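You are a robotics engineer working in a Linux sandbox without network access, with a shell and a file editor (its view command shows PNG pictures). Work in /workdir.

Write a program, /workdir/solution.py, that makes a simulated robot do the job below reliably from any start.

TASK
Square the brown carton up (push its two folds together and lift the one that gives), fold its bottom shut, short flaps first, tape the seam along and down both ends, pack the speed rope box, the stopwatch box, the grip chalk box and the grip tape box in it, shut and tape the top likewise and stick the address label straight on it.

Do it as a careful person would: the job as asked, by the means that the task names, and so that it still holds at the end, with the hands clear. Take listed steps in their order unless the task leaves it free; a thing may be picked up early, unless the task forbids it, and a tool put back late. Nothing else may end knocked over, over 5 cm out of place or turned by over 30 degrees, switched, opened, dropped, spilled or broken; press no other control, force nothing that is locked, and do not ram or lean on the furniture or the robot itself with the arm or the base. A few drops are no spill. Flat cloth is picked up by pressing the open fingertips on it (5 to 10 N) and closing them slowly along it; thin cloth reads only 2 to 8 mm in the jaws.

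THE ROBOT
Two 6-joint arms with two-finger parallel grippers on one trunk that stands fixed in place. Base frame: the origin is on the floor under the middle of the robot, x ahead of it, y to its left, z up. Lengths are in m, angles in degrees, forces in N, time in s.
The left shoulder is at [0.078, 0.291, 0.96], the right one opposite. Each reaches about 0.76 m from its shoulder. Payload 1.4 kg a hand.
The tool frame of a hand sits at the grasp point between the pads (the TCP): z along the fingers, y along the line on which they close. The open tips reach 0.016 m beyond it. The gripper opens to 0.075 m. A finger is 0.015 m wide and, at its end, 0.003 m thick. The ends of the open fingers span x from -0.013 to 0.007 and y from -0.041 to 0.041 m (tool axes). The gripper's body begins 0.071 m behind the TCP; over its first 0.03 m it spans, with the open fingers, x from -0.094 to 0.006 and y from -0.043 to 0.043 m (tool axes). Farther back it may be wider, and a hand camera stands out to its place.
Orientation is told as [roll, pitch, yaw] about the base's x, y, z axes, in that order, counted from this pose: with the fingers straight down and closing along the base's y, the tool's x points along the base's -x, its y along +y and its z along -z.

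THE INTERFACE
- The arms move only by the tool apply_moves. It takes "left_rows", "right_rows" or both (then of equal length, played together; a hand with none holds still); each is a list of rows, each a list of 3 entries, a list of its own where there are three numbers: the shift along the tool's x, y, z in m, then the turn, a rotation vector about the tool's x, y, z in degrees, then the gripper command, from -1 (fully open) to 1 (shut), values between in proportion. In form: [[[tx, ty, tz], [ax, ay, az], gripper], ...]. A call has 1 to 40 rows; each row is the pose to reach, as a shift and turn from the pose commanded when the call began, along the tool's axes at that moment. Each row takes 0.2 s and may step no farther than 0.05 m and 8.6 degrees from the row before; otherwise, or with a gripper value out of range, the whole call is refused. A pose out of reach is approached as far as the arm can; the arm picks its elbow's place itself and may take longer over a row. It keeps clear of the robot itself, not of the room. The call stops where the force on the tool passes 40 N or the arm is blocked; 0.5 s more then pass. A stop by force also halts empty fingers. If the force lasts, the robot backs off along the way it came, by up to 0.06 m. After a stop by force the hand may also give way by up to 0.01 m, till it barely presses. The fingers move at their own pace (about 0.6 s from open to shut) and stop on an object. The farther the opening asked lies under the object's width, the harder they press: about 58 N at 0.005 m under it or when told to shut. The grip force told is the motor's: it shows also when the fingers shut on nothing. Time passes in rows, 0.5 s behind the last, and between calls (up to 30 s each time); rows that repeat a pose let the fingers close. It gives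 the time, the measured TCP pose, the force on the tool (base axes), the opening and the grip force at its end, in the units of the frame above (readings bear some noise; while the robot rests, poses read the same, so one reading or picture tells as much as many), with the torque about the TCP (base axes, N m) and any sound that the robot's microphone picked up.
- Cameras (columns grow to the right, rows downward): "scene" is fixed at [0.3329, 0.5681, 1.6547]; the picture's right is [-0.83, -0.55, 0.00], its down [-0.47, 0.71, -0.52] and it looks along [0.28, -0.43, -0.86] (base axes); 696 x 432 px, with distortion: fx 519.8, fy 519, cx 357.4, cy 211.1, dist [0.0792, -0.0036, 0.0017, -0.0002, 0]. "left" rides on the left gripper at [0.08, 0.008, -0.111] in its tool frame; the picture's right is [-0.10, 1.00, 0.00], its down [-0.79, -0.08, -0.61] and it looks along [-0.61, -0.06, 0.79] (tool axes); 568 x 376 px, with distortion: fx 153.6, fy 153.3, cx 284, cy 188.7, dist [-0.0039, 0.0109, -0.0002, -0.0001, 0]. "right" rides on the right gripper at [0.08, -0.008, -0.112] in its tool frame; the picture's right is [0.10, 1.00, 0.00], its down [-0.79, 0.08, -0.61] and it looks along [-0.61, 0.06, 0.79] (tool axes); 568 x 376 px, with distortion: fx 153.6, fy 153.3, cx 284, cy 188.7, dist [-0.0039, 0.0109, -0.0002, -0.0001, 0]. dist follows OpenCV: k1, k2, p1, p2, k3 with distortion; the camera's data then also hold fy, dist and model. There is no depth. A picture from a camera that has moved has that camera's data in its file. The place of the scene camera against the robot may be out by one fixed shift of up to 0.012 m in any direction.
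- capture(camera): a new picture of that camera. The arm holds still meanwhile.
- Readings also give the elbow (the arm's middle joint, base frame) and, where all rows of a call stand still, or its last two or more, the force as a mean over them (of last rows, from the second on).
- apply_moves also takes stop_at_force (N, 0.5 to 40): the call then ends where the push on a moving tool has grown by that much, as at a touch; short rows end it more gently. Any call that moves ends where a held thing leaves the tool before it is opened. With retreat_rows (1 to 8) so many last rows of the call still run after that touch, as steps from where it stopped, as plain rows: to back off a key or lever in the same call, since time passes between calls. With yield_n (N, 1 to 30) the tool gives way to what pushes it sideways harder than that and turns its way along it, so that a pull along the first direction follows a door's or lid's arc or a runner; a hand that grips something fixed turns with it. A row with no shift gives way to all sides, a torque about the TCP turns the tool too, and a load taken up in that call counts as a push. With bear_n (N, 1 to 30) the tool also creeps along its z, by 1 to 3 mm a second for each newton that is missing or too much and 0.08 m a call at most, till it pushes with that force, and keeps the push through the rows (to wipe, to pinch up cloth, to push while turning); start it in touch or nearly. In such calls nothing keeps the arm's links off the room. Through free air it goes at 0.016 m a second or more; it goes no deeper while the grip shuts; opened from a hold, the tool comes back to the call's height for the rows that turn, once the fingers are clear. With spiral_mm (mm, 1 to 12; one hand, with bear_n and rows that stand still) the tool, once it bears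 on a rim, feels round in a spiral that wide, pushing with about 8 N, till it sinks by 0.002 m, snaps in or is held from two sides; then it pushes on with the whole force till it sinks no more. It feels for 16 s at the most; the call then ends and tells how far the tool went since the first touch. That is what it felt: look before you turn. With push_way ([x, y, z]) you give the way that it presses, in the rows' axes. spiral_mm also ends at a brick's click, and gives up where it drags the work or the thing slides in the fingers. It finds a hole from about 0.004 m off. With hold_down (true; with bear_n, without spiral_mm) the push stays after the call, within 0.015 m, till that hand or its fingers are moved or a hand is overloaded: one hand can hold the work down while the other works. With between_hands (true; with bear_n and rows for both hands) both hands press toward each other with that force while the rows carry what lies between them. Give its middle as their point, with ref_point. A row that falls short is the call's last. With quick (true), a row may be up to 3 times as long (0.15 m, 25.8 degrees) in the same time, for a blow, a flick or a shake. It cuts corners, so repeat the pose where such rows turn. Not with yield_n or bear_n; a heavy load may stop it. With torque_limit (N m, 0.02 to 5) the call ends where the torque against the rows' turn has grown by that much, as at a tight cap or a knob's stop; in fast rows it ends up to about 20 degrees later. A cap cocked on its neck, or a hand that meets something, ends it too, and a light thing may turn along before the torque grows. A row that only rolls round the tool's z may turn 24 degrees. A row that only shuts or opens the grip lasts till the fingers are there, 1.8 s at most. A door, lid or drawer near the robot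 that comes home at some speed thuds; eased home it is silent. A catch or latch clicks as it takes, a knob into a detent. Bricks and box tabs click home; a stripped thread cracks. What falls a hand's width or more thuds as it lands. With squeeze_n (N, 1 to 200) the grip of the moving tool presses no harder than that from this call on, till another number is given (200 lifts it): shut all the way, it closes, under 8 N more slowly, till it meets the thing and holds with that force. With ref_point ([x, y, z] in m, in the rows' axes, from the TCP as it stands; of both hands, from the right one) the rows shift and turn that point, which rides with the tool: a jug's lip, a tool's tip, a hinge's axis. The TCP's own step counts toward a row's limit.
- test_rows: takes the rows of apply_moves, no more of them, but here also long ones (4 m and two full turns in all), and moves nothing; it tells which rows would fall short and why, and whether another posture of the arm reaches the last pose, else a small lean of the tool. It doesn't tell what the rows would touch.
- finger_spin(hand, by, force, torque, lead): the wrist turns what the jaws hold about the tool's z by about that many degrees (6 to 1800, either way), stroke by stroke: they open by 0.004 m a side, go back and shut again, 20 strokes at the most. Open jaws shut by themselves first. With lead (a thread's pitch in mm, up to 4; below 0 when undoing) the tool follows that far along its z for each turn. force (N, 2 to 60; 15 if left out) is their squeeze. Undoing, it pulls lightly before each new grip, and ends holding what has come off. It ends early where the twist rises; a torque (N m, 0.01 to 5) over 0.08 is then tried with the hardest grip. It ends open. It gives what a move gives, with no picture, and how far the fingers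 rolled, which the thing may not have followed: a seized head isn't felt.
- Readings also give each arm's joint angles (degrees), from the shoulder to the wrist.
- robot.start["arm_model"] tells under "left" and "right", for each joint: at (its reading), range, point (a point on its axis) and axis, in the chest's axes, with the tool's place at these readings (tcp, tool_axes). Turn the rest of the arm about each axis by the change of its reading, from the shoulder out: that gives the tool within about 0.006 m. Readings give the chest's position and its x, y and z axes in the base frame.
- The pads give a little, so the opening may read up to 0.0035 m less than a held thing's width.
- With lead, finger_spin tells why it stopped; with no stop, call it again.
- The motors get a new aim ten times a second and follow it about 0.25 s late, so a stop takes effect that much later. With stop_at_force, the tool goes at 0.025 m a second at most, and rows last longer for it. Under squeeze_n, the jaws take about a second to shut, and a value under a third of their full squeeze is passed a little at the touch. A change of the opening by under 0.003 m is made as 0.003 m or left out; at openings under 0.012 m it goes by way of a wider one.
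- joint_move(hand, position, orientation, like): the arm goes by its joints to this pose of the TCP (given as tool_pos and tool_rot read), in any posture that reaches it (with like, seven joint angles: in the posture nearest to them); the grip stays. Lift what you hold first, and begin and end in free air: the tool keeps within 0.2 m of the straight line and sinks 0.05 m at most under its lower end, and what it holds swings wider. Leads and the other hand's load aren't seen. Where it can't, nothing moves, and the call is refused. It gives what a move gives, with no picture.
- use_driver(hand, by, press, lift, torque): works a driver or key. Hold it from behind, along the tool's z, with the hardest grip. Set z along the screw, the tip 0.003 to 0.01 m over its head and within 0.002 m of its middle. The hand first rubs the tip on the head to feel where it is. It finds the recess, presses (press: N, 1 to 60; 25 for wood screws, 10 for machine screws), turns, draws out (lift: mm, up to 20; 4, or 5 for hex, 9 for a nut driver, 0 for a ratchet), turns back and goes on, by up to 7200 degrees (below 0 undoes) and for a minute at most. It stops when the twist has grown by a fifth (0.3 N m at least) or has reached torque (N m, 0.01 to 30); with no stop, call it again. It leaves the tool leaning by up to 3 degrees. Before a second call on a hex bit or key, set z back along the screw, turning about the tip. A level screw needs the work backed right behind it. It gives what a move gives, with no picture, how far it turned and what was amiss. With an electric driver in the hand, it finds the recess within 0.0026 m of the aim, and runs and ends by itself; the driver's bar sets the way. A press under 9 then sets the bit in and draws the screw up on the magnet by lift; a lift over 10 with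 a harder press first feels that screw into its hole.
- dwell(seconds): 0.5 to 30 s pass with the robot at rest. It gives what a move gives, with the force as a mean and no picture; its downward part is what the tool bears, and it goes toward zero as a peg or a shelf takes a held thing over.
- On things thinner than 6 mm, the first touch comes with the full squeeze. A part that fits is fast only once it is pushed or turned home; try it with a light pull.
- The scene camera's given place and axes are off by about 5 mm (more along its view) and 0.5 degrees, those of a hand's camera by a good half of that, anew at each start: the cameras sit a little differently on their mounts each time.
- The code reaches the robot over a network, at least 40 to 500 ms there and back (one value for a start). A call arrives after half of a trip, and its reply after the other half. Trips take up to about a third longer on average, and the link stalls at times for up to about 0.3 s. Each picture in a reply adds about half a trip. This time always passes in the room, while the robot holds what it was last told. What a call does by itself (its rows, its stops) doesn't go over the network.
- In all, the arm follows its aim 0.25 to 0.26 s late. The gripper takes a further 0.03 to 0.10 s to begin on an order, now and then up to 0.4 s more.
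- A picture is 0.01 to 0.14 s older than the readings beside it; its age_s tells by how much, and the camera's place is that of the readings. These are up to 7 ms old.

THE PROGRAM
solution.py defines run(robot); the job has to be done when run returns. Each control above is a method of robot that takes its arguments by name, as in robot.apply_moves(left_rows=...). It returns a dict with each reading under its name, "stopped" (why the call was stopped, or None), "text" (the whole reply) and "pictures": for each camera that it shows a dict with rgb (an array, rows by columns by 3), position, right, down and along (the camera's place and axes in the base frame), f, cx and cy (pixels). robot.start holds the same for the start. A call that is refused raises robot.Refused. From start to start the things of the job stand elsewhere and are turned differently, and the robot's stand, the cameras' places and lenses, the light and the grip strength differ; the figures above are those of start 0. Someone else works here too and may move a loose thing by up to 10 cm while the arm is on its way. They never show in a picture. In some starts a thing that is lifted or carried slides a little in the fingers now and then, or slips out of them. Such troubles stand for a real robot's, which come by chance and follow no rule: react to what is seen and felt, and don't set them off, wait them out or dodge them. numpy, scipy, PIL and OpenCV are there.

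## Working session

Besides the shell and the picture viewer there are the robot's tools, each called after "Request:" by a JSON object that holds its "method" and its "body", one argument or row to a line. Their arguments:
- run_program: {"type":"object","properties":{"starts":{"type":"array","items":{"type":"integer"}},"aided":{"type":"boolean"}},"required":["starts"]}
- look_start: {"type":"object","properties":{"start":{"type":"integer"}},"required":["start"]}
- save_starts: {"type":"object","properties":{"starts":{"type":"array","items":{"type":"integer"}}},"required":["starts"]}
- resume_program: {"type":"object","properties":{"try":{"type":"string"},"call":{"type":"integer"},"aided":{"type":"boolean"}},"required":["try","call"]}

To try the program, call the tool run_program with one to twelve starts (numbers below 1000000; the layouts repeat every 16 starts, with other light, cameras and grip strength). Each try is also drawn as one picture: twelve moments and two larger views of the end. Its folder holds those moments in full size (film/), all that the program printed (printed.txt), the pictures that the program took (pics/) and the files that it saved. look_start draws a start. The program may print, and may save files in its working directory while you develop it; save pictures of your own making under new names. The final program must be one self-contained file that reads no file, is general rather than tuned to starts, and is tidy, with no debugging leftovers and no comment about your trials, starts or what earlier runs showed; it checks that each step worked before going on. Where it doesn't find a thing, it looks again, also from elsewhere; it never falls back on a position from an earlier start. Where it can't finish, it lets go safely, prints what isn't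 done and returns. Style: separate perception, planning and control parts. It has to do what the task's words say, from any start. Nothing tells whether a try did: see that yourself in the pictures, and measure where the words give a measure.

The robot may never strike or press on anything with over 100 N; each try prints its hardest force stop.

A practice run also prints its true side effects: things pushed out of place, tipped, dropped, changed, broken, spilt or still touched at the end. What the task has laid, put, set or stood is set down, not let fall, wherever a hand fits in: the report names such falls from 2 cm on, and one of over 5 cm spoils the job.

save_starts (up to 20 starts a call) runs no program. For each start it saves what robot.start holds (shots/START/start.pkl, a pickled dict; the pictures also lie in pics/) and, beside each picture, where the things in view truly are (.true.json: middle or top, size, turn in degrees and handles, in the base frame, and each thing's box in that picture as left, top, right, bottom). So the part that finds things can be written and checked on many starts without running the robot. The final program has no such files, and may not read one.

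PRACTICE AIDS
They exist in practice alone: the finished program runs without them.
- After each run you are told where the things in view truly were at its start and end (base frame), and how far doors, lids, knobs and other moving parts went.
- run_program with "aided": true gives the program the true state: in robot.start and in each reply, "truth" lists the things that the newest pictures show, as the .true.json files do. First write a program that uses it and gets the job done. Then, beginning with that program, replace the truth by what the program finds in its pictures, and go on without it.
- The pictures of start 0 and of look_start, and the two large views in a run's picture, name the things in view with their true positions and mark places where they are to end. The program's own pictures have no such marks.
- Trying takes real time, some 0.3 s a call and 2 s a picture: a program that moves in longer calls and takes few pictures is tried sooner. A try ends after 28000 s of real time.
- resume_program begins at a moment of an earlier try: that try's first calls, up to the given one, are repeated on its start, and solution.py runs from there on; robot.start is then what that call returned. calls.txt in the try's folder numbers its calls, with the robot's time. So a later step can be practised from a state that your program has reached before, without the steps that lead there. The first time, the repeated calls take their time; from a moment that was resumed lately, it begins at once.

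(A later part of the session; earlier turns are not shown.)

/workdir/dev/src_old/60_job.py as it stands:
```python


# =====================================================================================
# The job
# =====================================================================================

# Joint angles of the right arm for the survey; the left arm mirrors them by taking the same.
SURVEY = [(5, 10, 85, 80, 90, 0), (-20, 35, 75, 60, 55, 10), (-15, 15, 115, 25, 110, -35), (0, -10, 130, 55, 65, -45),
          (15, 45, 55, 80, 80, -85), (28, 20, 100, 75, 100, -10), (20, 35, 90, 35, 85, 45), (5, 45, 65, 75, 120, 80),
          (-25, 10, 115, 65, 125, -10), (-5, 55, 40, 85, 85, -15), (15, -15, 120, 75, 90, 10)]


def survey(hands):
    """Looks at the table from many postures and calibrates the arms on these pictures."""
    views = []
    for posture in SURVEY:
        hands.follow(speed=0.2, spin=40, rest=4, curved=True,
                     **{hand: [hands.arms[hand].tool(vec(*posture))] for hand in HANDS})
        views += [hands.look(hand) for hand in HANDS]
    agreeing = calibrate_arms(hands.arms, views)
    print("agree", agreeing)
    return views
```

```bash
cd /workdir; cat dev/src/40_skills.py | head -420
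```

```text
# =====================================================================================
# The job: moving the carton about
# =====================================================================================

UPSIDE_DOWN, UPRIGHT = MAT + 0.124, MAT + 0.05
SHUT_FLAPS = dict.fromkeys(range(4), 90)
ASIDE = 0.054


def mat_front(worker):
    return worker.things["mat"].pose.p[0] - MAT_SIZE[0] / 2


def mat_right(worker):
    return worker.things["mat"].pose.p[1] - MAT_SIZE[1] / 2


def bring(worker, wish, needs, move, turns=(0,), content=0.8):
    """Moves the carton, by move(worker, goal), until it stands about as well for needs(carton) as it can."""
    planner = worker.planner
    if planner.merit("carton", worker.carton, needs) > content:
        return
    goal = planner.station("carton", wish, needs, turns)
    best = planner.merit("carton", goal, needs)

    def there():
        distance, angle = worker.carton.pose.gap(goal.pose)
        return distance < 0.008 and angle < 3 or distance < 0.03 and angle < 7 and planner.merit("carton", worker.carton, needs) > best - 0.25

    try:
        worker.until(there, lambda: move(worker, goal), "move the carton", 5)
    except Failed:
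        if planner.merit("carton", worker.carton, needs) < min(0, best - 0.5):
            raise


def glide_poses(worker, goal):
    """The carton's poses, closely spaced, on a free way to its goal."""
    path = [worker.carton.pose] + worker.planner.glide("carton", worker.carton, goal)[0]
    return [a.blend(b, t) for a, b in zip(path, path[1:]) for t in np.linspace(0, 1, 2 + int(a.gap(b)[1] / 6))[1:]]


def drag_flat(worker, goal):
    """Slides the flat carton under two fingertips, through 30 degrees at the most."""
    hands, start = worker.hands, worker.carton.pose
    poses = [pose for pose in glide_poses(worker, goal) if start.gap(pose)[1] < 31]
    across = rz(wrap(start.yaw - poses[-1].yaw) / 2) @ Y
    spots = {hand: start.local(start.p + 0.003 * Z - 0.085 * side * across) for hand, side in SIDE.items()}

    def pressing(pose, before=None):
        pulls = {hand: pose.at(spot) - (before or pose).at(spot) for hand, spot in spots.items()}
        return {hand: fingertip_on(hand, pose.at(spots[hand]), 2.2 * pull / (np.linalg.norm(pull) + 0.001) - 4 * Z)
                for hand, pull in pulls.items()}

    worker.go(**shifted(pressing(start), 0.09 * Z))
    worker.confirm("carton", *HANDS)
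    hands.together(shifted(pressing(start), 0.01 * Z), pressing(start), speed=0.06, rest=2)
    for before, pose in zip([start] + poses, poses):
        hands.together(pressing(before.blend(pose, 0.1), before), pressing(pose, before), speed=0.05, rest=0)
    hands.together(pressing(poses[-1]), shifted(pressing(poses[-1]), FREE), shifted(pressing(poses[-1]), 0.09 * Z), speed=0.08)
    worker.look("carton", worker.carton.but(pose=poses[-1]), worker.carton)


def tow(worker, goal, hand, pose_on, weight):
    """Draws the open carton by a flap, and takes some of its weight off the mat."""
    hands, carton = worker.hands, worker.carton
    if hand not in worker.pinching:
        worker.pinch(hand, pose_on, 0.06 * Z, squeeze=50 if weight > Carton.WEIGHT else 30)
    worker.park(OTHER[hand])
    grasp, poses = carton.pose.inverse() @ hands.target(hand), glide_poses(worker, goal)
    lift = 0.004 * Z * (weight > 0)
    hands.load[hand] = weight, grasp.local(FREE) * (weight <= Carton.WEIGHT)
    hands.move(hand, *[Way(pose @ grasp + lift, push=FREE) for pose in [carton.pose] + poses], speed=0.05, spin=20)
    hands.load[hand] = None
    hands.move(hand, poses[-1] @ grasp, rest=2)
    worker.things["carton"] = goal
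    worker.unpinch(hand, 0.06 * Z)
    worker.look("carton", goal, carton)


def take_by_the_sides(worker, hold):
    """Brings both fingertips to the long walls; hold(force, gap) gives their waypoints."""
    hands = worker.hands
    worker.go(**shifted(hold(0, 0.04), 0.05 * Z))
    hands.together(hold(0, 0.015), speed=0.08)
    hands.together(hold(0, 0), hold(9, 0), speed=0.04, rest=2)


def leave_the_sides(worker, hold):
    worker.hands.load.update(left=None, right=None)
    worker.hands.together(hold(9, 0), hold(5, 0), hold(0, 0), hold(0, 0.03), speed=0.035)
    worker.hands.together(shifted(hold(0, 0.05), 0.06 * Z))


def side_hold(carton, force=0.0, gap=0.0):
    return by_the_sides(carton, carton.pose.p, -45, force, gap, 34)


def slide_by_the_sides(worker, goal):
    """Shifts the shut carton between two fingertips."""
    carton, poses = worker.carton, glide_poses(worker, goal)
    weight = carton.WEIGHT + sum(box.WEIGHT for box in worker.packed.values())
    take_by_the_sides(worker, functools.partial(side_hold, carton))
    worker.hands.load.update(left=(weight / 2, TIP), right=(weight / 2, TIP))
    worker.hands.together(*[side_hold(carton.but(pose=pose + 0.005 * Z), 9) for pose in [carton.pose] + poses], speed=0.05, spin=20)
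    worker.things["carton"] = goal
    leave_the_sides(worker, functools.partial(side_hold, goal))
    worker.look("carton", goal, carton)


# =====================================================================================
# The job: squaring the carton up and standing it on its head
# =====================================================================================

def squaring_needs(carton):
    tube = carton.sheared(80, 3)
    first, second = Squaring(carton), Squaring(tube)
    return [carton, carton.sheared(130, 3)], [first.around(), first.raising(75), second.raising(95), {"right": second.overbending(135)},
                                              {"right": Erecting(tube, tube).approach()[0]}]


def take_by_the_folds(worker):
    hands = worker.hands
    worker.go(**shifted(Squaring(worker.carton).around(), 0.12 * Z))
    carton = worker.confirm("carton", *HANDS)
    squaring = Squaring(carton)
    hands.together(shifted(squaring.around(), 0.015 * Z))
    hands.settle(*HANDS)
    hands.together(shifted(squaring.around(), -0.002 * Z), squaring.around(pressed=True), speed=0.03, rest=2)
    squaring = Squaring(carton.but(pose=carton.pose - (0.007 + hands.lag("left") @ squaring.along) * squaring.along))
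    hands.move("right", Way(push=-Z), squaring.fold(squaring.start, -Z), speed=0.03, rest=2)
    return squaring


def lead_fold(hands, squaring, start, goal, force=4.0, rest=1):
    shears = np.linspace(start, goal, 2 + int(abs(goal - start) / 4))[1:]
    hands.together(*[squaring.raising(shear, force) for shear in shears], speed=0.04, rest=rest)
    if np.linalg.norm(hands.lag("right")) > 0.028:
        raise Failed("the fingers slipped off the folds")


def leave_the_fold(hands, squaring, start, goal):
    hands.move("right", *[squaring.fold(shear, gap=0.003) for shear in np.linspace(start, goal, 10)[1:]], speed=0.04)
    hands.move("right", Way(hands.target("right"), 0.045) + (0.02 * squaring.along + 0.03 * Z))


def break_open(worker):
    """While the carton only tilts and does not open, the fingertips stay as far apart as they were."""
    hands, squaring = worker.hands, take_by_the_folds(worker)
    lead, flat = functools.partial(lead_fold, hands, squaring), squaring.FLAT

    def span():
        return np.linalg.norm(hands.pose("left").at(TIP) - hands.pose("right").at(TIP))

    lead(flat, flat, 2)
    for force in (15, 21, 27):
        lead(flat, flat, 9)
        squaring.floor -= (hands.lag("left") + hands.lag("right")) @ squaring.along / 2 * squaring.along
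        lead(flat, flat, 9)
        wide = span()
        lead(flat, 10, 9)
        lead(10, 10, force, rest=3)
        lead(10, 38, force)
        if span() < wide - 0.01:
            lead(38, 78)
            leave_the_fold(hands, squaring, 78, 35)
            break
        lead(38, flat, 8)
    else:
        lead(flat, flat, 0)
    hands.move("left", Way(push=FREE), squaring.stop(0.03) + 0.05 * Z)
    worker.look("carton", *worker.carton.sheared(30, 3).likely_upsets())


def overbend_folds(worker):
    """The creases keep more than half of their greatest bend."""
    hands, squaring = worker.hands, take_by_the_folds(worker)
    for start, goal in itertools.pairwise(np.linspace(squaring.start, 95, 3)):
        lead_fold(hands, squaring, start, goal)
    hands.move("right", squaring.overbending(100), speed=0.04, rest=3)
    hands.move("left", Way(push=FREE), squaring.stop(0.06) + 0.07 * Z, squaring.stop(0.16) + 0.18 * Z)
    hands.move("right", *[squaring.overbending(shear) for shear in np.linspace(100, 136, 8)[1:]], speed=0.04, rest=6)
    leave_the_fold(hands, squaring, 136, 88)
    worker.look("carton", *worker.carton.sheared(80, 3).likely_upsets())


def creasing_needs(lying, standing):
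    erecting = Erecting(lying, standing)
    moments = [{"right": way} for way in erecting.ways()[2::2]]
    for hand, side in SIDE.items():
        holder = Way(side_pinch(standing, OTHER[hand], 2 + side), SHUT)
        moments += [{hand: short_flap_push(standing, hand, aside).way(angle), OTHER[hand]: holder}
                    for angle, aside in ((5, ASIDE), (45, ASIDE), (60, 0), (140, 0))]
    return [standing, erecting.tilted(33, 1, 0)], moments


def stand_on_its_head(worker):
    hands, lying = worker.hands, worker.carton
    wish = Carton(Pose((max(0.455, mat_front(worker) + 0.075), -0.06, UPSIDE_DOWN), rz(-90)), lying.shear)
    standing = worker.planner.station("carton", wish, functools.partial(creasing_needs, lying), (0, -8, 8, 16))
    erecting = Erecting(lying, standing)
    worker.park("left")
    worker.go(right=erecting.approach()[0])
    hands.move("right", *erecting.approach()[1:], speed=0.05, rest=2)
    worker.close_on_flap("right", 8, 0.045)
    hands.load["right"] = 0.7, FREE
    hands.move("right", *erecting.ways()[:2], speed=0.06)
    worker.close_on_flap("right", 20, 0.03)
    hands.move("right", *erecting.ways()[2:], speed=0.08, rest=2)
    hands.load["right"] = None
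    hands.move("right", Way(), rest=2)
    worker.look("carton", standing, lying)


def square_up(worker):
    flat = worker.carton
    bring(worker, flat.varied(0, 0, wrap(-90 - flat.pose.yaw) * 0.7), squaring_needs, drag_flat, (0, -10, 10, -20, 20), 0.5)

    def act():
        shear = worker.carton.shear
        (break_open if shear < 15 else overbend_folds if shear < 66 else stand_on_its_head)(worker)

    worker.until(lambda: worker.carton.stands(), act, "square the carton up", 10)


# =====================================================================================
# The job: folding the flaps
# =====================================================================================

def look_at_flaps(worker, expected):
    """Looks at the carton, whose flaps should now stand at these angles, or else about where they were."""
    carton = worker.carton
    ranges = {wall: (min(angle, carton.upper[wall]) - 10, min(90, max(angle, carton.upper[wall]) + 20)) for wall, angle in expected.items()}
    return worker.look("carton", carton.folded(expected), carton, flaps=ranges)


def swing(hands, pushes, start, goal, holder=None):
    """Turns flaps step by step, and pushes the harder the more they lag. A hand that holds the carton pushes back."""
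    sign, angles, moments = np.sign(goal - start), dict.fromkeys(pushes, start), dict.fromkeys(pushes, 0.15)
    for _ in range(int(abs(goal - start) / 10) + 8):
        pace = min(sign * goal, sign * np.mean(list(angles.values())) + 14)
        ahead = {hand: sign * min(pace, sign * angle + 14) for hand, angle in angles.items()}
        ways = {hand: push.way(ahead[hand], moments[hand]) for hand, push in pushes.items()}
        if holder:
            ways[holder] = Way(push=ways[OTHER[holder]].push * (-1, -1, 0) - 2 * Z)
        hands.together(ways, speed=0.04)
        for hand, push in pushes.items():
            angles[hand] = push.angle(hands.pose(hand), ahead[hand])
            moments[hand] = np.clip(moments[hand] + 0.008 * sign * (ahead[hand] - angles[hand]), 0.1, 0.5)
        if all(sign * (goal - angle) < 5 for angle in angles.values()) or max(np.linalg.norm(hands.lag(hand)) for hand in pushes) > 0.03:
            return


def crease_short_flap(worker, hand):
    """One hand holds the open tube by a long flap; the other overbends a short flap, so that it stays about shut.

    Until a short flap stands between the long ones, a push at its middle would shear the tube: it begins next to the held wall."""
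    hands, holder, wall = worker.hands, OTHER[hand], 1 - SIDE[hand]
    if holder not in worker.pinching:
        worker.pinch(holder, lambda carton: side_pinch(carton, holder, 2 + SIDE[hand]), 0.06 * Z, WIDE, 20)
        hands.move(holder, Way(push=-2 * Z))
    if hand in worker.pinching:
        worker.unpinch(hand, 0.06 * Z - 0.02 * SIDE[hand] * Y, (0.015, 0.03, 0.045, 0.06))
        worker.look("carton")
    square, start, aside = worker.carton.sheared(90, 2 + SIDE[hand]), worker.carton.upper[wall], max(worker.carton.upper[::2]) < 25
    first, push = short_flap_push(square, hand, ASIDE * aside), short_flap_push(square, hand)

    def ease_off(path, *angles):
        hands.together(*[{hand: path.way(angle), holder: Way(push=-2 * Z)} for angle in angles], speed=0.05)

    worker.go(**{hand: first.way(start, gap=0.06, beyond=0.04 * (start < 30))})
    hands.move(hand, first.way(start, gap=0.018), speed=0.06)
    hands.settle(hand)
    if aside:
        swing(hands, {hand: first}, start, 50, holder)
        start = 26
        ease_off(first, 35, start)
        hands.move(hand, first.way(start, gap=0.012), push.way(start, gap=0.012), speed=0.06, rest=2)
    swing(hands, {hand: push}, start, 140, holder)
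    ease_off(push, 110, 90, 75)
    hands.move(hand, push.way(70, gap=0.06))
    worker.things["carton"] = square
    look_at_flaps(worker, {wall: 80})


def press_top_short_flaps(worker):
    hands, pushes = worker.hands, top_short_flap_pushes(worker.carton)
    start = min(worker.carton.upper[::2])
    worker.go(**shifted(flaps_pushed(pushes, start, gap=0.025), 0.06 * Z))
    hands.together(flaps_pushed(pushes, start, gap=0.012), speed=0.06, rest=2)
    swing(hands, pushes, start, 128)
    hands.together(*[flaps_pushed(pushes, angle) for angle in (105, 85, 70)], speed=0.05)
    hands.together(flaps_pushed(pushes, 65, gap=0.05))
    look_at_flaps(worker, {0: 74, 2: 74})


def turned_flap(carton, wall, angle):
    pose = end_pinch(carton, wall, angle)
    return Way(pose, push=-4 * Z * (angle > 0), at=pose.local(carton.pose.at(-0.075, 0, 0.05)))


def turn_long_flap(worker, wall, bend=60):
    """The left hand turns a long flap over the short ones and keeps hold of it; for the first, the right hand holds these down."""
    hands, carton, start = worker.hands, worker.carton, worker.carton.upper[wall]
    outward = carton.hinge(wall).R @ rx(-start) @ Z
    worker.pinch("left", lambda _: end_pinch(carton, wall, start), 0.05 * outward - 0.03 * carton.pose.R[:, 0])
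    if start < -10:
        hands.move("left", *[turned_flap(carton, wall, angle) for angle in np.linspace(start, 0, 6)[1:]], spin=20, rest=2)
    if wall == 1:
        worker.things["carton"] = carton.folded({wall: max(start, 0)})
        worker.go(right=presser(carton) + 0.1 * Z)
        hands.move("right", presser(carton) + 0.03 * Z, presser(carton).pushing(-3 * Z), speed=0.06, rest=3)
    for angles in ((5, 10, 20), (30, 40), (50, 56, bend)):
        hands.move("left", *[turned_flap(carton, wall, max(angle, start)) for angle in angles], spin=20, rest=3)
    if wall == 1:
        hands.move("right", presser(carton) + (0.02 * Z - 0.01 * carton.pose.R[:, 1]), presser(carton) + 0.08 * Z, speed=0.08)
    worker.things["carton"] = carton.folded({wall: bend})


def crease_long_flap(worker, wall):
    """Let go, a long flap springs back by half of its greatest bend."""
    hands, carton = worker.hands, worker.carton
    turn_long_flap(worker, wall, 68)
    if wall == 1:
        hands.move("right", presser(carton) + (0.1 * Z - 0.15 * carton.pose.R[:, 1]), speed=0.08)
    hands.move("left", turned_flap(carton, wall, 38).pushing(FREE), spin=25, rest=2)
    worker.unpinch("left", 0.02 * Z - 0.055 * carton.pose.R[:, 0], (0.012, 0.025))
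    worker.things["carton"] = carton
    look_at_flaps(worker, {wall: 34})


def take_over_flap(worker, push):
    """The right fingertip takes a long flap over from the left hand and presses it shut."""
    worker.hands.move("right", push.way(57, gap=0.03), push.way(57), push.way(57, 0.18), speed=0.06, rest=2)
    worker.unpinch("left", -0.042 * worker.carton.pose.R[:, 0], (0.012,))
    worker.hands.move("right", push.way(70, 0.3), push.way(80, 0.35), push.way(92, 0.48), speed=0.04, rest=2)


def crease_spread_flap(worker):
    """A flap that has been spread springs back so far that it has to be shut all the way, to keep the short flaps down."""
    carton, push = worker.carton, covering_push(worker.carton)
    turn_long_flap(worker, 1)
    take_over_flap(worker, push)
    worker.hands.move("right", push.way(70, 0.1), push.way(50), push.way(30), push.way(30, gap=0.02, beyond=0.04), speed=0.05)
    worker.things["carton"] = carton
    look_at_flaps(worker, {1: 28})


def press_long_flaps(worker):
    hands, pushes = worker.hands, long_flap_pushes(worker.carton)
    start = min(worker.carton.upper[1::2]) - 3
    worker.go(**shifted(flaps_pushed(pushes, start, gap=0.015), 0.04 * Z))
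    hands.together(flaps_pushed(pushes, start, gap=0.012), speed=0.06, rest=2)
    for angle, moment in ((start + 7, 0.1), (max(45, start + 15), 0.25), (60, 0.32), (75, 0.33), (92, 0.4)):
        hands.together(flaps_pushed(pushes, angle, moment), speed=0.04)
    hands.together(flaps_pushed(pushes, 70), flaps_pushed(pushes, 50), speed=0.05)
    hands.together(shifted(flaps_pushed(pushes, 45, gap=0.03), 0.02 * Z))
    look_at_flaps(worker, {1: 48, 3: 48})


def taping_needs(carton):
    taping = Taping(carton, GUN_TAPING_GRASP)
    first, second = [Taping.APPROACH[1], Taping.FIRST_HALF[-1]], [Taping.SECOND_HALF[1], Taping.LAST_WALL[-1], Taping.CUT[-1]]
    guns = [Gun(taping.way(*row).pose @ GUN_TAPING_GRASP.inverse()) for row in Taping.APPROACH + Taping.leaving(62)[:1]]
    return [carton] + guns, taping.moments(second, steadying(carton)) + taping.moments(first, astride(carton, 90))


def sealing_needs(carton, bend):
    shapes, moments = taping_needs(carton)
    moments += [{"left": Way(end_pinch(carton, 1, angle), SHUT), "right": presser(carton)} for angle in (0, bend)]
    return shapes, moments + [{"left": Way(end_pinch(carton, wall, angle), SHUT)}
                              for wall in (1, 3) for angle in (min(0, carton.upper[wall]), bend)]


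def sealing_place(worker):
    return worker.carton.put(max(0.487, mat_front(worker) + 0.09), -0.065, -33)


def fold_bottom(worker):
    for hand, side in SIDE.items():
        worker.until(lambda: worker.carton.upper[1 - side] > 62, lambda: crease_short_flap(worker, hand), "fold a short flap")

    def pose_on(carton):
        return side_pinch(carton, "left", 3)

    def needs(carton):
        shapes, moments = sealing_needs(carton, 68)
        return shapes, moments + [flaps_pushed(long_flap_pushes(carton), angle) for angle in (28, 92)] + [{"left": Way(pose_on(carton), SHUT)}]

    bring(worker, sealing_place(worker), needs, functools.partial(tow, hand="left", pose_on=pose_on, weight=0), (0, -5, 5, -10, 10), 1)
    for wall in (1, 3):
        worker.until(lambda: worker.carton.upper[wall] > 18, lambda: crease_long_flap(worker, wall), "fold a long flap")
    worker.until(lambda: min(worker.carton.upper[1::2]) > 41, lambda: press_long_flaps(worker), "press the long flaps down")


def fold_top(worker):
    def needs(carton):
        shapes, moments = sealing_needs(carton, 60)
        pushes, near = top_short_flap_pushes(carton), long_flap_pushes(carton)["right"]
        moments += [{"left": Way(end_pinch(carton, wall, 60)) + -0.042 * carton.pose.R[:, 0], "right": push.way(57)}
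                    for wall, push in ((1, covering_push(carton)), (3, near))]
        moments += [{"left": astride(carton, 25, True), "right": near.way(90)}]
        return shapes, moments + [flaps_pushed(pushes, angle) for angle in (0, 128)] + [{"right": Way(towing_pinch(carton), SHUT)}]

    bring(worker, sealing_place(worker), needs, functools.partial(tow, hand="right", pose_on=towing_pinch, weight=2), (0, -5, 5, -10, 10), 1)
    worker.until(lambda: min(worker.carton.upper[::2]) > 50, lambda: press_top_short_flaps(worker), "fold the short flaps")
    worker.until(lambda: worker.carton.upper[1] > 18, lambda: crease_spread_flap(worker), "fold a long flap")


# =====================================================================================
# The job: taping
# =====================================================================================

GUN_JAWS, GUN_HANDLE = 0.06, 0.0217


def take_gun(worker, grasp):
    if "right" not in worker.cargo:
```

```bash
cd /workdir; sed -n 420,775p dev/src/40_skills.py; cat dev/src/60_job.py
```

```text
    if "right" not in worker.cargo:
        worker.pick("right", "tape gun", Way(grasp, GUN_JAWS), GUN_HANDLE, 200, -(worker.things["tape gun"].pose @ grasp).R[:, 2])


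def put_gun(worker, place):
    worker.carry("right", place, GUN_JAWS)
    worker.look("tape gun", hands=["right"], views=[worker.picture("right")])


def shift_gun(worker, place, what):
    def there():
        gun = worker.things["tape gun"]
        return gun is not None and gun.pose.gap(place.pose)[0] < 0.015 and gun.pose.gap(place.pose)[1] < 8

    def act():
        take_gun(worker, GUN_CARRYING_GRASP)
        put_gun(worker, place)

    worker.until(there, act, what, 4)


def gun_needs(gun):
    grasps = (GUN_CARRYING_GRASP, GUN_TAPING_GRASP, GUN_TAPING_GRASP @ Pose(-0.09 * Z))
    return [gun], [{"right": Way(gun.pose @ grasp, GUN_JAWS)} for grasp in grasps]


def lay_gun_ready(worker):
    """Turns the gun on the table, so that the hand can take it the other way round."""
    gun, planner = worker.things["tape gun"], worker.planner
    if planner.merit("tape gun", gun, gun_needs) < 0.5:
        wish = gun.put(max(min(gun.pose.p[0], 0.46), mat_front(worker) + 0.08), min(gun.pose.p[1], mat_right(worker) - 0.14), 58)
        shift_gun(worker, planner.station("tape gun", wish, gun_needs, (0, -6, 6, -12, 12)), "lay the tape gun ready")


def bring_flaps_together(worker):
    """Flaps that stand too far apart for the left hand's span are brought down one after the other."""
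    hands, carton = worker.hands, worker.carton
    start, push = carton.upper[1] - 3, long_flap_pushes(carton)["right"]
    turn_long_flap(worker, 3)
    worker.go(right=push.way(57, gap=0.05))
    take_over_flap(worker, push)
    worker.things["carton"] = carton.folded({3: 90})
    worker.go(left=astride(carton, start, True) + (0.04 * Z + 0.01 * carton.pose.R[:, 1]))
    hands.move("left", astride(carton, start, True) + 0.008 * carton.pose.R[:, 1], speed=0.05)
    hands.move("left", *[astride(carton, angle, True, 7.0 * (angle - start) / (90 - start)) for angle in np.linspace(start, 90, 8)],
               speed=0.04, rest=2)
    hands.follow(left=[Way(push=holding_down(carton))], right=[Way(push=FREE)], rest=2)
    hands.move("right", push.way(90, gap=0.05) + 0.03 * Z, speed=0.08)


def press_flaps_together(worker):
    hands, carton = worker.hands, worker.carton
    start = min(np.mean(carton.upper[1::2]), 80) - 3
    worker.go(left=astride(carton, start) + 0.04 * Z)
    hands.move("left", astride(carton, start) + 0.005 * Z, speed=0.05)
    stages = ((45, 0.15), (55, 0.3), (65, 0.55), (75, 0.75), (85, 0.9), (90, 1))
    hands.move("left", *[astride(carton, max(angle, start)).pushing(share * holding_down(carton)) for angle, share in stages],
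               speed=0.04, rest=3)


def hold_flaps_shut(worker):
    (press_flaps_together if min(worker.carton.upper[1::2]) > 40 else bring_flaps_together)(worker)
    if worker.hands.lag("left")[2] < -0.012:
        raise Failed("the long flaps did not go down")
    worker.look("carton", worker.carton.folded(SHUT_FLAPS))


def run_gun_along(worker):
    """The tape rips as it unrolls, about once in 27 mm, and snaps when it is cut. Returns whether it was laid in one piece."""
    hands, carton = worker.hands, worker.carton

    def play(force, *stages):
        hands.heard.clear()
        for rows in stages:
            hands.together(*taping.moments(rows, Way(push=force)), speed=0.04, rest=2)
        return [sound for sound in hands.heard if sound in ("rip", "snap")]

    worker.go(right=Taping(carton, worker.cargo["right"].grasp).way(*Taping.APPROACH[0]))
    taping = Taping(carton, worker.check_cargo("right", [worker.picture(hand) for hand in HANDS]))
    if play(holding_down(carton), Taping.APPROACH, *[[row] for row in Taping.FIRST_WALL[:-3]], Taping.FIRST_WALL[-3:])[-1:] != ["rip"]:
        raise Failed("the tape did not stick")
    sounds = play(holding_down(carton), Taping.FIRST_HALF)
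    over, beside = hands.target("left"), steadying(carton)
    hands.move("left", Way(push=FREE), over + carton.pose.R @ (-0.015, 0, 0.02), Way(over + carton.pose.R @ (-0.028, 0.05, 0.025), SHUT),
               beside + 0.025 * Z, speed=0.08)
    hands.move("left", beside.pushing(FREE), beside, speed=0.05, rest=2)
    sounds += play(beside.push, Taping.SECOND_HALF, Taping.LAST_WALL[:3], Taping.LAST_WALL[3:])
    for row in Taping.CUT:
        if "snap" in play(beside.push, [row]):
            break
    play(beside.push, Taping.leaving(row[2]))
    hands.move("left", Way(push=FREE), beside + 0.06 * Z)
    return sounds[:8] == ["rip"] * 8


def tape_seam(worker):
    taped = []

    def act():
        if "right" in worker.cargo:
            put_gun(worker, worker.cargo["right"].origin)
        bring(worker, sealing_place(worker), taping_needs, slide_by_the_sides, (0, -5, 5, -10, 10), -0.4)
        lay_gun_ready(worker)
        worker.park("right")
        hold_flaps_shut(worker)
        take_gun(worker, GUN_TAPING_GRASP)
        worker.hands.shift("right", 0.06 * Z, rest=2)
        in_one_piece = run_gun_along(worker)
        worker.park("left")
        put_gun(worker, worker.cargo["right"].origin)
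        taped.append(worker.sees_tape() and in_one_piece)

    worker.until(lambda: any(taped), act, "tape the seam")


def return_gun(worker):
    shift_gun(worker, worker.first_seen["tape gun"], "put the tape gun back")


# =====================================================================================
# The job: turning the carton over and packing it
# =====================================================================================

def turned_over(carton):
    """The carton that rests on its shut end, seen from its other end."""
    return Carton(carton.pose @ Pose(FREE, ry(180)), 180 - carton.shear, lower=(90,) * 4)


def tumbling_needs(carton):
    shapes, moments = [], []
    while carton.pose.R[2, 2] > -0.7:
        tumble = Tumble(carton, carton)
        shapes += [tumble.turned(0), tumble.turned(45)]
        moments += [tumble.hold(angle) for angle in (0, 90)]
        carton = tumble.turned(90)
    upright = turned_over(carton)
    return shapes + [upright.folded({1: -110, 3: -110})], moments + [flaps_pushed(spreading_pushes(upright), angle) for angle in (0, -124)]


def tumbling_place(worker):
    carton = worker.carton
    x, y, _ = vec(max(0.45, mat_front(worker) + 0.075), -0.07, 0) - carton.pose.at(Tumble.CENTRE)
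    return carton.varied(x, y, -carton.heading)


def tumble_once(worker):
    hands, carton = worker.hands, worker.carton
    tumble = Tumble(carton, worker.planner.station("carton", tumbling_place(worker), tumbling_needs))
    take_by_the_sides(worker, functools.partial(tumble.hold, 0, 0))
    hands.load.update(left=(0.45, TIP), right=(0.45, TIP))
    hands.together(*[tumble.hold(angle, 0.012) for angle in (0, 10, 20, 30, 40, 50, 60, 70, 80, 85)], speed=0.06, rest=2)
    worker.things["carton"] = tumble.turned(90)
    leave_the_sides(worker, functools.partial(tumble.hold, 90, 0))
    worker.look("carton", tumble.turned(90), tumble.turned(0), carton)


def spread_long_flaps(worker):
    hands, pushes = worker.hands, spreading_pushes(worker.carton)
    start = max(worker.carton.upper[1::2])
    worker.go(**flaps_pushed(pushes, start, gap=0.002, beyond=0.067))
    hands.together(flaps_pushed(pushes, start, gap=0.009, beyond=0.027), flaps_pushed(pushes, start, gap=0.009), speed=0.05)
    swing(hands, pushes, start, -124)
    hands.together(flaps_pushed(pushes, -100, 0.1), flaps_pushed(pushes, -75), flaps_pushed(pushes, -60),
                   flaps_pushed(pushes, -60, gap=0.03, beyond=0.017), speed=0.05)
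    look_at_flaps(worker, {1: -62, 3: -62})


def turn_over(worker):
    bring(worker, tumbling_place(worker), tumbling_needs, slide_by_the_sides, content=1)
    worker.until(lambda: worker.carton.pose.R[2, 2] < -0.9, lambda: tumble_once(worker), "turn the carton over", 5)
    worker.things["carton"] = turned_over(worker.carton)
    worker.until(lambda: max(worker.carton.upper[1::2]) < -45, lambda: spread_long_flaps(worker), "spread the long flaps")


def box_at(worker, name, x, y, yaw):
    box = worker.things[name]
    return box.but(pose=Pose((x, y, MAT + box.size[2] / 2), rz(yaw)))


def drag_box(worker, name, spot):
    """Draws a box that cannot be gripped where it lies toward a spot, with a fingertip on its top."""
    hands, box, plan = worker.hands, worker.things[name], worker.planner.drag(name, spot)
    if not plan:
        raise Failed(f"the {name} is out of reach")
    hand, touch, goal = plan
    back, shift = 0.04 * Z - 0.04 * (box.pose @ touch).R[:, 2], goal.pose.p - box.pose.p
    worker.go(**{hand: Way(box.pose @ touch, SHUT) + back})
    touch = Way(worker.confirm(name, hand).pose @ touch, SHUT)
    hands.move(hand, touch + 0.01 * Z, touch.pushing(-4 * Z), speed=0.05, rest=2)
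    hands.move(hand, Way(push=2.5 * unit(shift) - 4 * Z), touch.pose + shift, Way(push=FREE), speed=0.03)
    hands.move(hand, touch + (shift + 0.015 * Z), touch + (shift + back))
    worker.look(name, goal, box, hands=[hand])


def ferry(worker, name, spot):
    """Moves a box to this spot if one grasp will do for it, and else nearer."""
    planner, box = worker.planner, worker.things[name]
    holds = planner.box_holds(name)
    if not holds:
        return drag_box(worker, name, spot)

    def needs(there):
        return [there], [{hand: Way(there.pose @ grasp.pose, grasp.jaws)}]

    for _, hand, grasp in holds:
        goal = max((spot, spot.varied(0, 0, 180)), key=lambda there: planner.merit(name, there, needs))
        if abs(grasp.pose.R[1, 1]) > 0.999 and planner.merit(name, goal, needs) > 0.4:
            break
    else:
        _, hand, grasp = holds[0]
        base = worker.hands.arms[hand].base.p
        x, y, _ = base + unit((box.pose.p - base) * (1, 1, 0)) * 0.47
        goal = planner.station(name, box_at(worker, name, x, y, box.pose.yaw), needs, (0, -20, 20), 0.18)
    worker.pick(hand, name, grasp, box.size[1], 25)
    worker.carry(hand, goal, grasp.jaws)
    worker.look(name, hands=[hand], views=[worker.picture(hand)])


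def taking_needs(box):
    way = Way(box.pose @ Packing.grasp(box), WIDE)
    return [box], [{"right": way}]


def handing_needs(box):
    shapes, moments = taking_needs(box)
    return shapes, moments + [{"left": Way(box.pose @ box_grasp(box, 0, 0.02, -15), WIDE)}]


def facing_ahead(box):
    return box.put(*box.pose.p[:2], wrap(box.pose.yaw, 180))


def hand_over(worker, name):
    """Brings a box to where the right hand can take it as it is to be packed."""
    planner = worker.planner

    def act():
        wish = box_at(worker, name, max(0.38, mat_front(worker) + 0.05), worker.carton.pose.p[1] + 0.235, 0)
        ferry(worker, name, planner.station(name, wish, handing_needs, (0, 15, 30, -15)))

    worker.until(lambda: worker.things[name] and planner.merit(name, facing_ahead(worker.things[name]), taking_needs) > 0.25, act,
                 f"bring the {name} within reach", 7)


def put_in(worker, name):
    hands = worker.hands
    if "right" not in worker.cargo:
        hand_over(worker, name)
        box = worker.things[name] = facing_ahead(worker.things[name])
        worker.pick("right", name, Way(Packing.grasp(box), WIDE), box.size[1], 25)
        hands.shift("right", 0.03 * Z)
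    box = worker.cargo["right"].thing
    worker.go(right=Packing(worker.carton).descent(box, worker.cargo["right"].grasp)[0])
    views = [worker.picture("right"), worker.view("left", worker.carton.corners(), [])]
    packing = Packing(worker.look("carton", hands=["left"], views=views), worker.packed.values())
    *above, floor = packing.descent(box, worker.check_cargo("right", views))
    worker.park("left")
    hands.move("right", *above, speed=0.08, rest=2)
    hands.settle("right")
    hands.move("right", floor, speed=0.04, rest=2)
    worker.release("right", box.but(pose=packing.place(box)))
    hands.set_jaws("right", box.size[1] + 0.008)
    if name == Packing.ORDER[0]:
        hands.move("right", *[Way(way.pose, loose=True) for way in above[::-1]], speed=0.08)
        shove_rope(worker, packing)
    else:
        hands.shift("right", 0.025 * Z)
        if name == Packing.ORDER[2]:
            part_boxes(worker, packing)
        hands.move("right", packing.crosswise(-0.012, 0.06), packing.crosswise(-0.012, 0.19))
    worker.look_inside(name)


def shove_rope(worker, packing):
    ways = packing.shove()
    worker.go(right=ways[0])
    worker.hands.move("right", *ways[1:3], speed=0.06, rest=2)
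    worker.hands.move("right", *ways[3:5], speed=0.03, rest=2)
    worker.hands.move("right", ways[5], ways[0])


def part_boxes(worker, packing):
    """Opens the jaws between two boxes, to make room for the last."""
    hands = worker.hands
    hands.move("right", packing.crosswise(-0.022, packing.level + 0.014, -12, SHUT), rest=3)
    hands.settle("right")
    hands.move("right", packing.crosswise(-0.022, 0.023, -12), speed=0.04, rest=2)
    hands.set_jaws("right", *np.arange(0.015, 0.076, 0.006))
    hands.move("right", Way(jaws=0.05))


def packing_needs(carton):
    packing, moments = Packing(carton), [{"right": Way(towing_pinch(carton), SHUT)}]
    for name in Packing.ORDER[:3]:
        box = Box(name, carton.pose)
        moments += [{"right": packing.descent(box, Packing.grasp(box))[k]} for k in (1, -1)]
    return [carton], moments + [{"right": way} for way in packing.shove()[2:5:2]]


def pack(worker):
    wish = worker.carton.put(max(0.42, mat_front(worker) + 0.06), max(mat_right(worker) + 0.11, -0.26), 0)
    bring(worker, wish, packing_needs, functools.partial(tow, hand="right", pose_on=towing_pinch, weight=Carton.WEIGHT), (0, 8, -8, 16), 1)
    for name in Packing.ORDER:
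        worker.until(lambda: name in worker.packed, lambda: put_in(worker, name), f"pack the {name}", 4)


# =====================================================================================
# The job: the label
# =====================================================================================

def labelling_needs(carton):
    place = label_place(carton)
    return [carton], [{"right": Way(place @ label_grasp(35), SHUT), "left": label_press(place)}, side_hold(carton)]


def take_label(worker):
    hands, grasp = worker.hands, label_grasp(25)
    back = -worker.things["label feeder"].pose.R[:, 0]
    worker.go(right=Way(worker.things["label feeder"].label().pose @ grasp, 0.03) + (0.05 * back + 0.06 * Z))
    label = worker.confirm("label feeder", "right").label()
    worker.descend("right", label.pose @ grasp, 0.04 * back)
    worker.cargo["right"] = Cargo("address label", label, label_grasp(0), hands.grip("right", 15))
    hands.move("right", *[label.pose @ grasp + (far * back + high * Z) for far, high in ((0.02, 0.003), (0.05, 0.008), (0.09, 0.02))], speed=0.03)


def lay_label(worker):
    hands = worker.hands
    if "right" not in worker.cargo:
        take_label(worker)
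    tilt = label_grasp(35) @ label_grasp(0).inverse()
    held = Label(label_place(worker.carton) @ tilt + 0.05 * Z)
    worker.go(right=Way(held.pose @ worker.cargo["right"].grasp, loose=True))
    views = [worker.view("left", held.corners(), [], facing=held.pose.R[:, 2])]
    grasp = worker.check_cargo("right", views)
    place = label_place(worker.look("carton", views=views + [worker.view("left", worker.carton.corners(), [], views)]))
    pose = place @ tilt @ grasp + 0.008 * Z
    worker.go(left=label_press(place) + (0.06 * Z + 0.02 * Y))
    worker.descend("right", pose, 0.035 * Z)
    hands.move("left", label_press(place) + 0.02 * Z, label_press(place), Way(push=-5 * Z), speed=0.05, rest=3)
    worker.release("right", None)
    hands.set_jaws("right", 0.012)
    hands.move("right", pose - 0.03 * place.R[:, 0], speed=0.03)
    hands.shift("right", 0.08 * Z - 0.03 * Y)
    worker.park("right")
    for x, y in ((0, 0), (-0.028, 0.015), (-0.028, -0.015), (0.03, -0.015), (0.03, 0.015)):
        hands.move("left", Way(push=FREE), Way(hands.target("left")) + 0.012 * Z, label_press(place, x, y) + 0.012 * Z,
                   label_press(place, x, y), Way(push=-5 * Z), speed=0.05, rest=2)
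    hands.move("left", Way(push=FREE), label_press(place) + 0.07 * Z)
    worker.things["address label"] = Label(place)
    worker.look("address label")


def stick_label(worker):
    wish = worker.carton.put(worker.carton.pose.p[0], worker.carton.pose.p[1], 0)
    bring(worker, wish, labelling_needs, slide_by_the_sides, (0, -10, 10, -20, 20), 0.6)
    worker.until(lambda: worker.things.get("address label"), lambda: lay_label(worker), "stick the label on")


# =====================================================================================
# The job as a whole
# =====================================================================================

STEPS = (("finding the things", Worker.survey), ("squaring the carton up", square_up), ("folding the bottom shut", fold_bottom),
         ("taping the bottom", tape_seam), ("turning the carton over", turn_over), ("packing the boxes", pack),
         ("folding the top shut", fold_top), ("taping the top", tape_seam), ("putting the tape gun back", return_gun),
         ("sticking the label on", stick_label))


def run(robot):
    worker = Worker(robot)
    for k, (_, step) in enumerate(STEPS):
        try:
            step(worker)
        except (Failed, robot.Refused) as trouble:
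            print(f"Stopped: {trouble}. Not done: {', '.join(what for what, _ in STEPS[k:])}.")
            break
    worker.finish()
```

```bash
cd /workdir; cat dev/src/35_worker.py
```

```text
# =====================================================================================
# Control: going about, looking, taking and setting down
# =====================================================================================

# Joint angles for the survey, the same for both arms.
SURVEY = [(5, 10, 85, 80, 90, 0), (-20, 35, 75, 60, 55, 10), (-15, 15, 115, 25, 110, -35), (0, -10, 130, 55, 65, -45),
          (15, 45, 55, 80, 80, -85), (28, 20, 100, 75, 100, -10), (20, 35, 90, 35, 85, 45), (5, 45, 65, 75, 120, 80),
          (-25, 10, 115, 65, 125, -10), (-5, 55, 40, 85, 85, -15), (15, -15, 120, 75, 90, 10), (-15, 10, 85, 65, 90, 0)]


class Cargo:
    """A thing in the jaws, in the tool's frame, with the opening that it gave and the place that it was taken from."""

    def __init__(self, name, origin, grasp, width):
        self.name, self.origin, self.width = name, origin, width
        self.thing = origin.but(pose=grasp.inverse())

    @property
    def grasp(self):
        return self.thing.pose.inverse()


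class Worker:
    """Joins eyes, plans and hands, and keeps what is known of the things."""

    def __init__(self, robot):
        self.hands, self.things = Hands(robot), {}
        self.planner = Planner(self.hands.arms, self.things)
        self.cargo, self.pinching, self.first_seen, self.packed = {}, set(), {}, {}
        self.lens, self.neutral = {}, {}

    @property
    def carton(self):
        return self.things["carton"]

    def idle(self, hand):
        return hand not in self.cargo and hand not in self.pinching and not self.hands.push[hand].any()

    def until(self, done, act, what, tries=3):
        """Acts until it is seen to be done; picks itself up after mishaps."""
        for _ in range(tries):
            if done():
                return
            try:
                act()
            except Failed as mishap:
                print(f"While trying to {what}: {mishap}")
                self.recover()
        if not done():
            raise Failed(f"could not {what}")

    def recover(self):
        """Takes the hands off everything but what they still carry, and looks at the carton anew."""
        for hand in HANDS:
            if hand in self.cargo and not self.holds(hand):
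                self.release(hand, self.cargo[hand].origin.put(*self.hands.pose(hand).p[:2], self.cargo[hand].origin.pose.yaw))
            with contextlib.suppress(Failed):
                self.back_off(hand)
        self.look("carton", *self.carton.likely_upsets(), flaps=self.carton.loose_flaps())

    def back_off(self, hand):
        hands = self.hands
        hands.move(hand, Way(push=FREE))
        if hand not in self.cargo:
            hands.load[hand] = None
            self.pinching.discard(hand)
            if hands.opening(hand) > 0.001:
                hands.set_jaws(hand, min(WIDE, hands.opening(hand) + 0.012))
        tool = hands.target(hand)
        if tool.p[2] < 0.98:
            hands.move(hand, Way(tool) + (0.05 * Z - 0.03 * tool.R[:, 2]), speed=0.06)

    # ---- free motion

    def limbs(self):
        hands = self.hands
        return {hand: Limb(hands.arms[hand], hands.aim[hand], hands.jaws[hand] if hand not in self.cargo else self.cargo[hand].width,
                           thing_balls(self.cargo[hand].thing) if hand in self.cargo else NOTHING) for hand in HANDS}

    def go(self, **ways):
        """Takes the hands through free air to these waypoints; an idle hand makes room."""
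        hands = self.hands
        goals = {hand: hands.reach(hand, way.pose_for(hands.arms[hand])) for hand, way in ways.items()}
        limbs = self.limbs()
        plan, slack = self.planner.routes(limbs, goals)
        for hand in set(HANDS) - set(ways):
            crowded = apart(limbs[hand].balls(), limbs[OTHER[hand]].at(goals[OTHER[hand]]).balls()) < 0.06
            if (slack < 0 or crowded) and self.idle(hand) and abs(limbs[hand].angles - PARK).max() > 1:
                roomy = self.planner.routes(limbs, {hand: PARK, **goals})
                plan, slack = roomy if roomy[1] > min(slack, 0) - 0.005 else (plan, slack)
        if slack < -0.035:
            raise Failed("there is no free way for the hands")
        for hand, postures in plan:
            path = [Way(hands.arms[hand].tool(posture), push=FREE) for posture in postures]
            jaws = ways[hand].jaws if hand in ways and hand not in self.cargo else None
            hands.move(hand, *path, Way(jaws=jaws), curved=True, speed=0.12 if hand in self.cargo else 0.2, spin=40, rest=2)

    def take_posture(self, **postures):
        self.go(**{hand: Way(self.hands.arms[hand].tool(posture)) for hand, posture in postures.items()})

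    def park(self, *hands):
        self.take_posture(**dict.fromkeys(hands, PARK))

    # ---- looking

    def survey(self):
        """Looks at the table from many postures, calibrates the arms and finds all things."""
        hands, views = self.hands, []
        for posture in SURVEY:
            hands.follow(speed=0.2, spin=40, rest=4, curved=True, **{hand: [hands.arms[hand].tool(vec(*posture))] for hand in HANDS})
            views += [hands.picture(hand) for hand in HANDS]
        self.stock(views)

    def stock(self, views):
        for view in views:
            self.lens[view.name] = copy.copy(view)
            self.lens[view.name].clear_to = np.where(view.hidden, 0, 9).astype(np.float32)
        for hand in HANDS:
            self.neutral[hand] = np.median(np.vstack([view.table_tints() for view in views if view.name == hand]), 0)
        for view in views:
            view.balance(self.neutral[view.name])
        self.things.update(take_stock(self.hands.arms, views))
        for hand in HANDS:
            self.hands.aim_at_rest(hand)
        self.first_seen = dict(self.things)

    def picture(self, hand):
        view = self.hands.picture(hand)
        view.balance(self.neutral[hand])
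        return view

    def view(self, hand, points, hiding, earlier=(), facing=None):
        """A picture of these points; an idle hand first goes where it sees them well, and otherwise than the earlier views."""
        if self.idle(hand):
            limbs = self.limbs()
            posture = self.planner.lookout(limbs[hand], limbs[OTHER[hand]], self.lens[hand], points, hiding,
                                           [view.pose.p for view in earlier], facing)
            if posture is not limbs[hand].angles:
                self.take_posture(**{hand: posture})
        return self.picture(hand)

    def in_sight(self, name):
        """All other things that may hide the named one."""
        return self.planner.others(name) + [cargo.thing.but(pose=self.hands.pose(hand) @ cargo.thing.pose)
                                            for hand, cargo in self.cargo.items() if cargo.name != name]

    def look(self, name, *guesses, hands=HANDS, views=(), flaps=None):
        """Finds a thing anew, at one of the guesses or around the first, and looks again from elsewhere until it has."""
        guesses, views = guesses or (self.things[name],), list(views)
        self.things[name] = guesses[0]
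        for extent, turns in ((0.12, 30), (0.12, 30), (0.2, 90), (0.35, 180)):
            known = self.in_sight(name)
            for hand in hands if not views or extent > 0.12 else ():
                views.append(self.view(hand, guesses[0].corners(), hulls(known), views))
            found = self.identify(name, guesses, views, known, extent, turns, flaps)
            if found:
                self.things[name] = found
                return found
            views, hands = (views, HANDS) if extent > 0.12 else ([], hands)
        raise Failed(f"the {name} is nowhere to be seen")

    def identify(self, name, guesses, views, known, extent, turns, flaps):
        found = recognise(guesses, views, known, extent, turns)
        return fit_carton(found, views, known, flaps or {}) if found and name == "carton" else found

    def confirm(self, name, *hands):
        """Makes sure, from where the hands are about to take hold, that the thing has not been moved."""
        before, poses = self.things[name], [self.hands.target(hand) for hand in hands]
        found = self.look(name, hands=hands, views=[self.picture(hand) for hand in hands])
        distance, angle = found.pose.gap(before.pose)
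        if distance > 0.015 or angle > 10:
            raise Failed(f"the {name} has been moved")
        if any(pose.gap(self.hands.target(hand))[0] > 0.001 for hand, pose in zip(hands, poses)):
            self.go(**{hand: Way(pose) for hand, pose in zip(hands, poses)})
        return found

    def check_cargo(self, hand, views):
        """Takes over how the thing lies in the jaws, and returns the grasp."""
        cargo = self.cargo[hand]
        found = fit_in_hand(cargo.thing, self.hands.pose(hand), views, hulls(self.in_sight(cargo.name)))
        if not self.holds(hand):
            raise Failed(f"the {cargo.name} has slipped out of the fingers")
        if found.support > found.SUPPORT:
            cargo.thing = found
        return cargo.grasp

    def sees_tape(self):
        """Whether the tape is seen to run along the seam and well down both end walls."""
        carton, hiding = self.carton, hulls(self.in_sight("carton"))
        views = [self.view(hand, tape_track(carton, stretch)[0].reshape(-1, 3), hiding, facing=carton.pose.R @ facing)
                 for hand, stretch, facing in (("right", (0.105, 0.15), X), ("left", (-0.15, 0.1), unit(Z - X)))]
        carton = self.look("carton", views=views)
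        return self.judge_tape(carton, views, hiding)

    def judge_tape(self, carton, views, hiding):
        return True

    def look_inside(self, name):
        box = self.things.pop(name)
        self.things[name] = None
        self.judge_inside(box, [self.picture("right")], self.carton, dict(self.packed))
        self.packed[name] = box

    def judge_inside(self, box, views, carton, packed):
        return True

    def finish(self):
        self.park(*HANDS)

    # ---- taking and setting down

    def holds(self, hand):
        return self.hands.opening(hand) > 0.5 * self.cargo[hand].width

    def descend(self, hand, pose, back, within=0.002):
        """Brings the hand exactly to a pose, from this far back."""
        hands = self.hands
        hands.move(hand, Way(pose) + back, rest=2)
        hands.settle(hand, within=within)
        hands.move(hand, pose, speed=0.05, rest=2)
        if -hands.lag(hand) @ unit(back) > 0.008:
            raise Failed("the fingers met something")

    def pick(self, hand, name, grasp, width, squeeze, back=Z):
        """Takes hold of a thing; the grasp is a waypoint in its frame."""
        self.go(**{hand: Way(self.things[name].pose @ grasp.pose, grasp.jaws) + 0.09 * back})
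        thing = self.confirm(name, hand)
        self.descend(hand, thing.pose @ grasp.pose, 0.04 * back, 0.006 if isinstance(thing, Box) else 0.002)
        opening = self.hands.grip(hand, squeeze)
        if not width - 0.005 < opening < width + 0.012:
            raise Failed(f"the fingers did not get hold of the {name}")
        self.cargo[hand], self.things[name] = Cargo(name, thing, grasp.pose, opening), None
        self.hands.load[hand] = thing.WEIGHT, grasp.pose.local(thing.CENTRE_OF_MASS)

    def release(self, hand, thing):
        self.things[self.cargo.pop(hand).name], self.hands.load[hand] = thing, None

    def set_down(self, hand, thing, jaws):
        """Lowers what the hand holds from just above this place, lets go of it and rises."""
        hands, pose = self.hands, thing.pose @ self.cargo[hand].grasp
        hands.move(hand, pose + 0.002 * Z, speed=0.05, rest=2)
        self.release(hand, thing)
        hands.move(hand, pose, Way(jaws=jaws), rest=4)
        hands.move(hand, Way(pose) + 0.07 * Z)

    def carry(self, hand, thing, jaws):
        """Carries what the hand holds to this place, low over the table, and sets it down."""
        self.hands.shift(hand, 0.03 * Z)
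        self.go(**{hand: Way(thing.pose @ self.cargo[hand].grasp) + 0.03 * Z})
        self.set_down(hand, thing, jaws)

    def pinch(self, hand, pose_on, back, jaws=0.05, squeeze=30):
        """Takes hold of a flap at pose_on(carton)."""
        self.go(**{hand: Way(pose_on(self.carton), jaws) + back})
        self.hands.move(hand, pose_on(self.carton), speed=0.06, rest=2)
        self.close_on_flap(hand, squeeze)

    def close_on_flap(self, hand, squeeze, widest=0.01):
        self.pinching.add(hand)
        if not 0.001 < self.hands.grip(hand, squeeze) < widest:
            raise Failed("the fingers did not get hold of the flap")

    def unpinch(self, hand, away, openings=(0.015, 0.03)):
        self.hands.move(hand, *[Way(jaws=opening, push=FREE) for opening in openings], rest=2)
        self.pinching.discard(hand)
        self.hands.shift(hand, away, speed=0.08)
```

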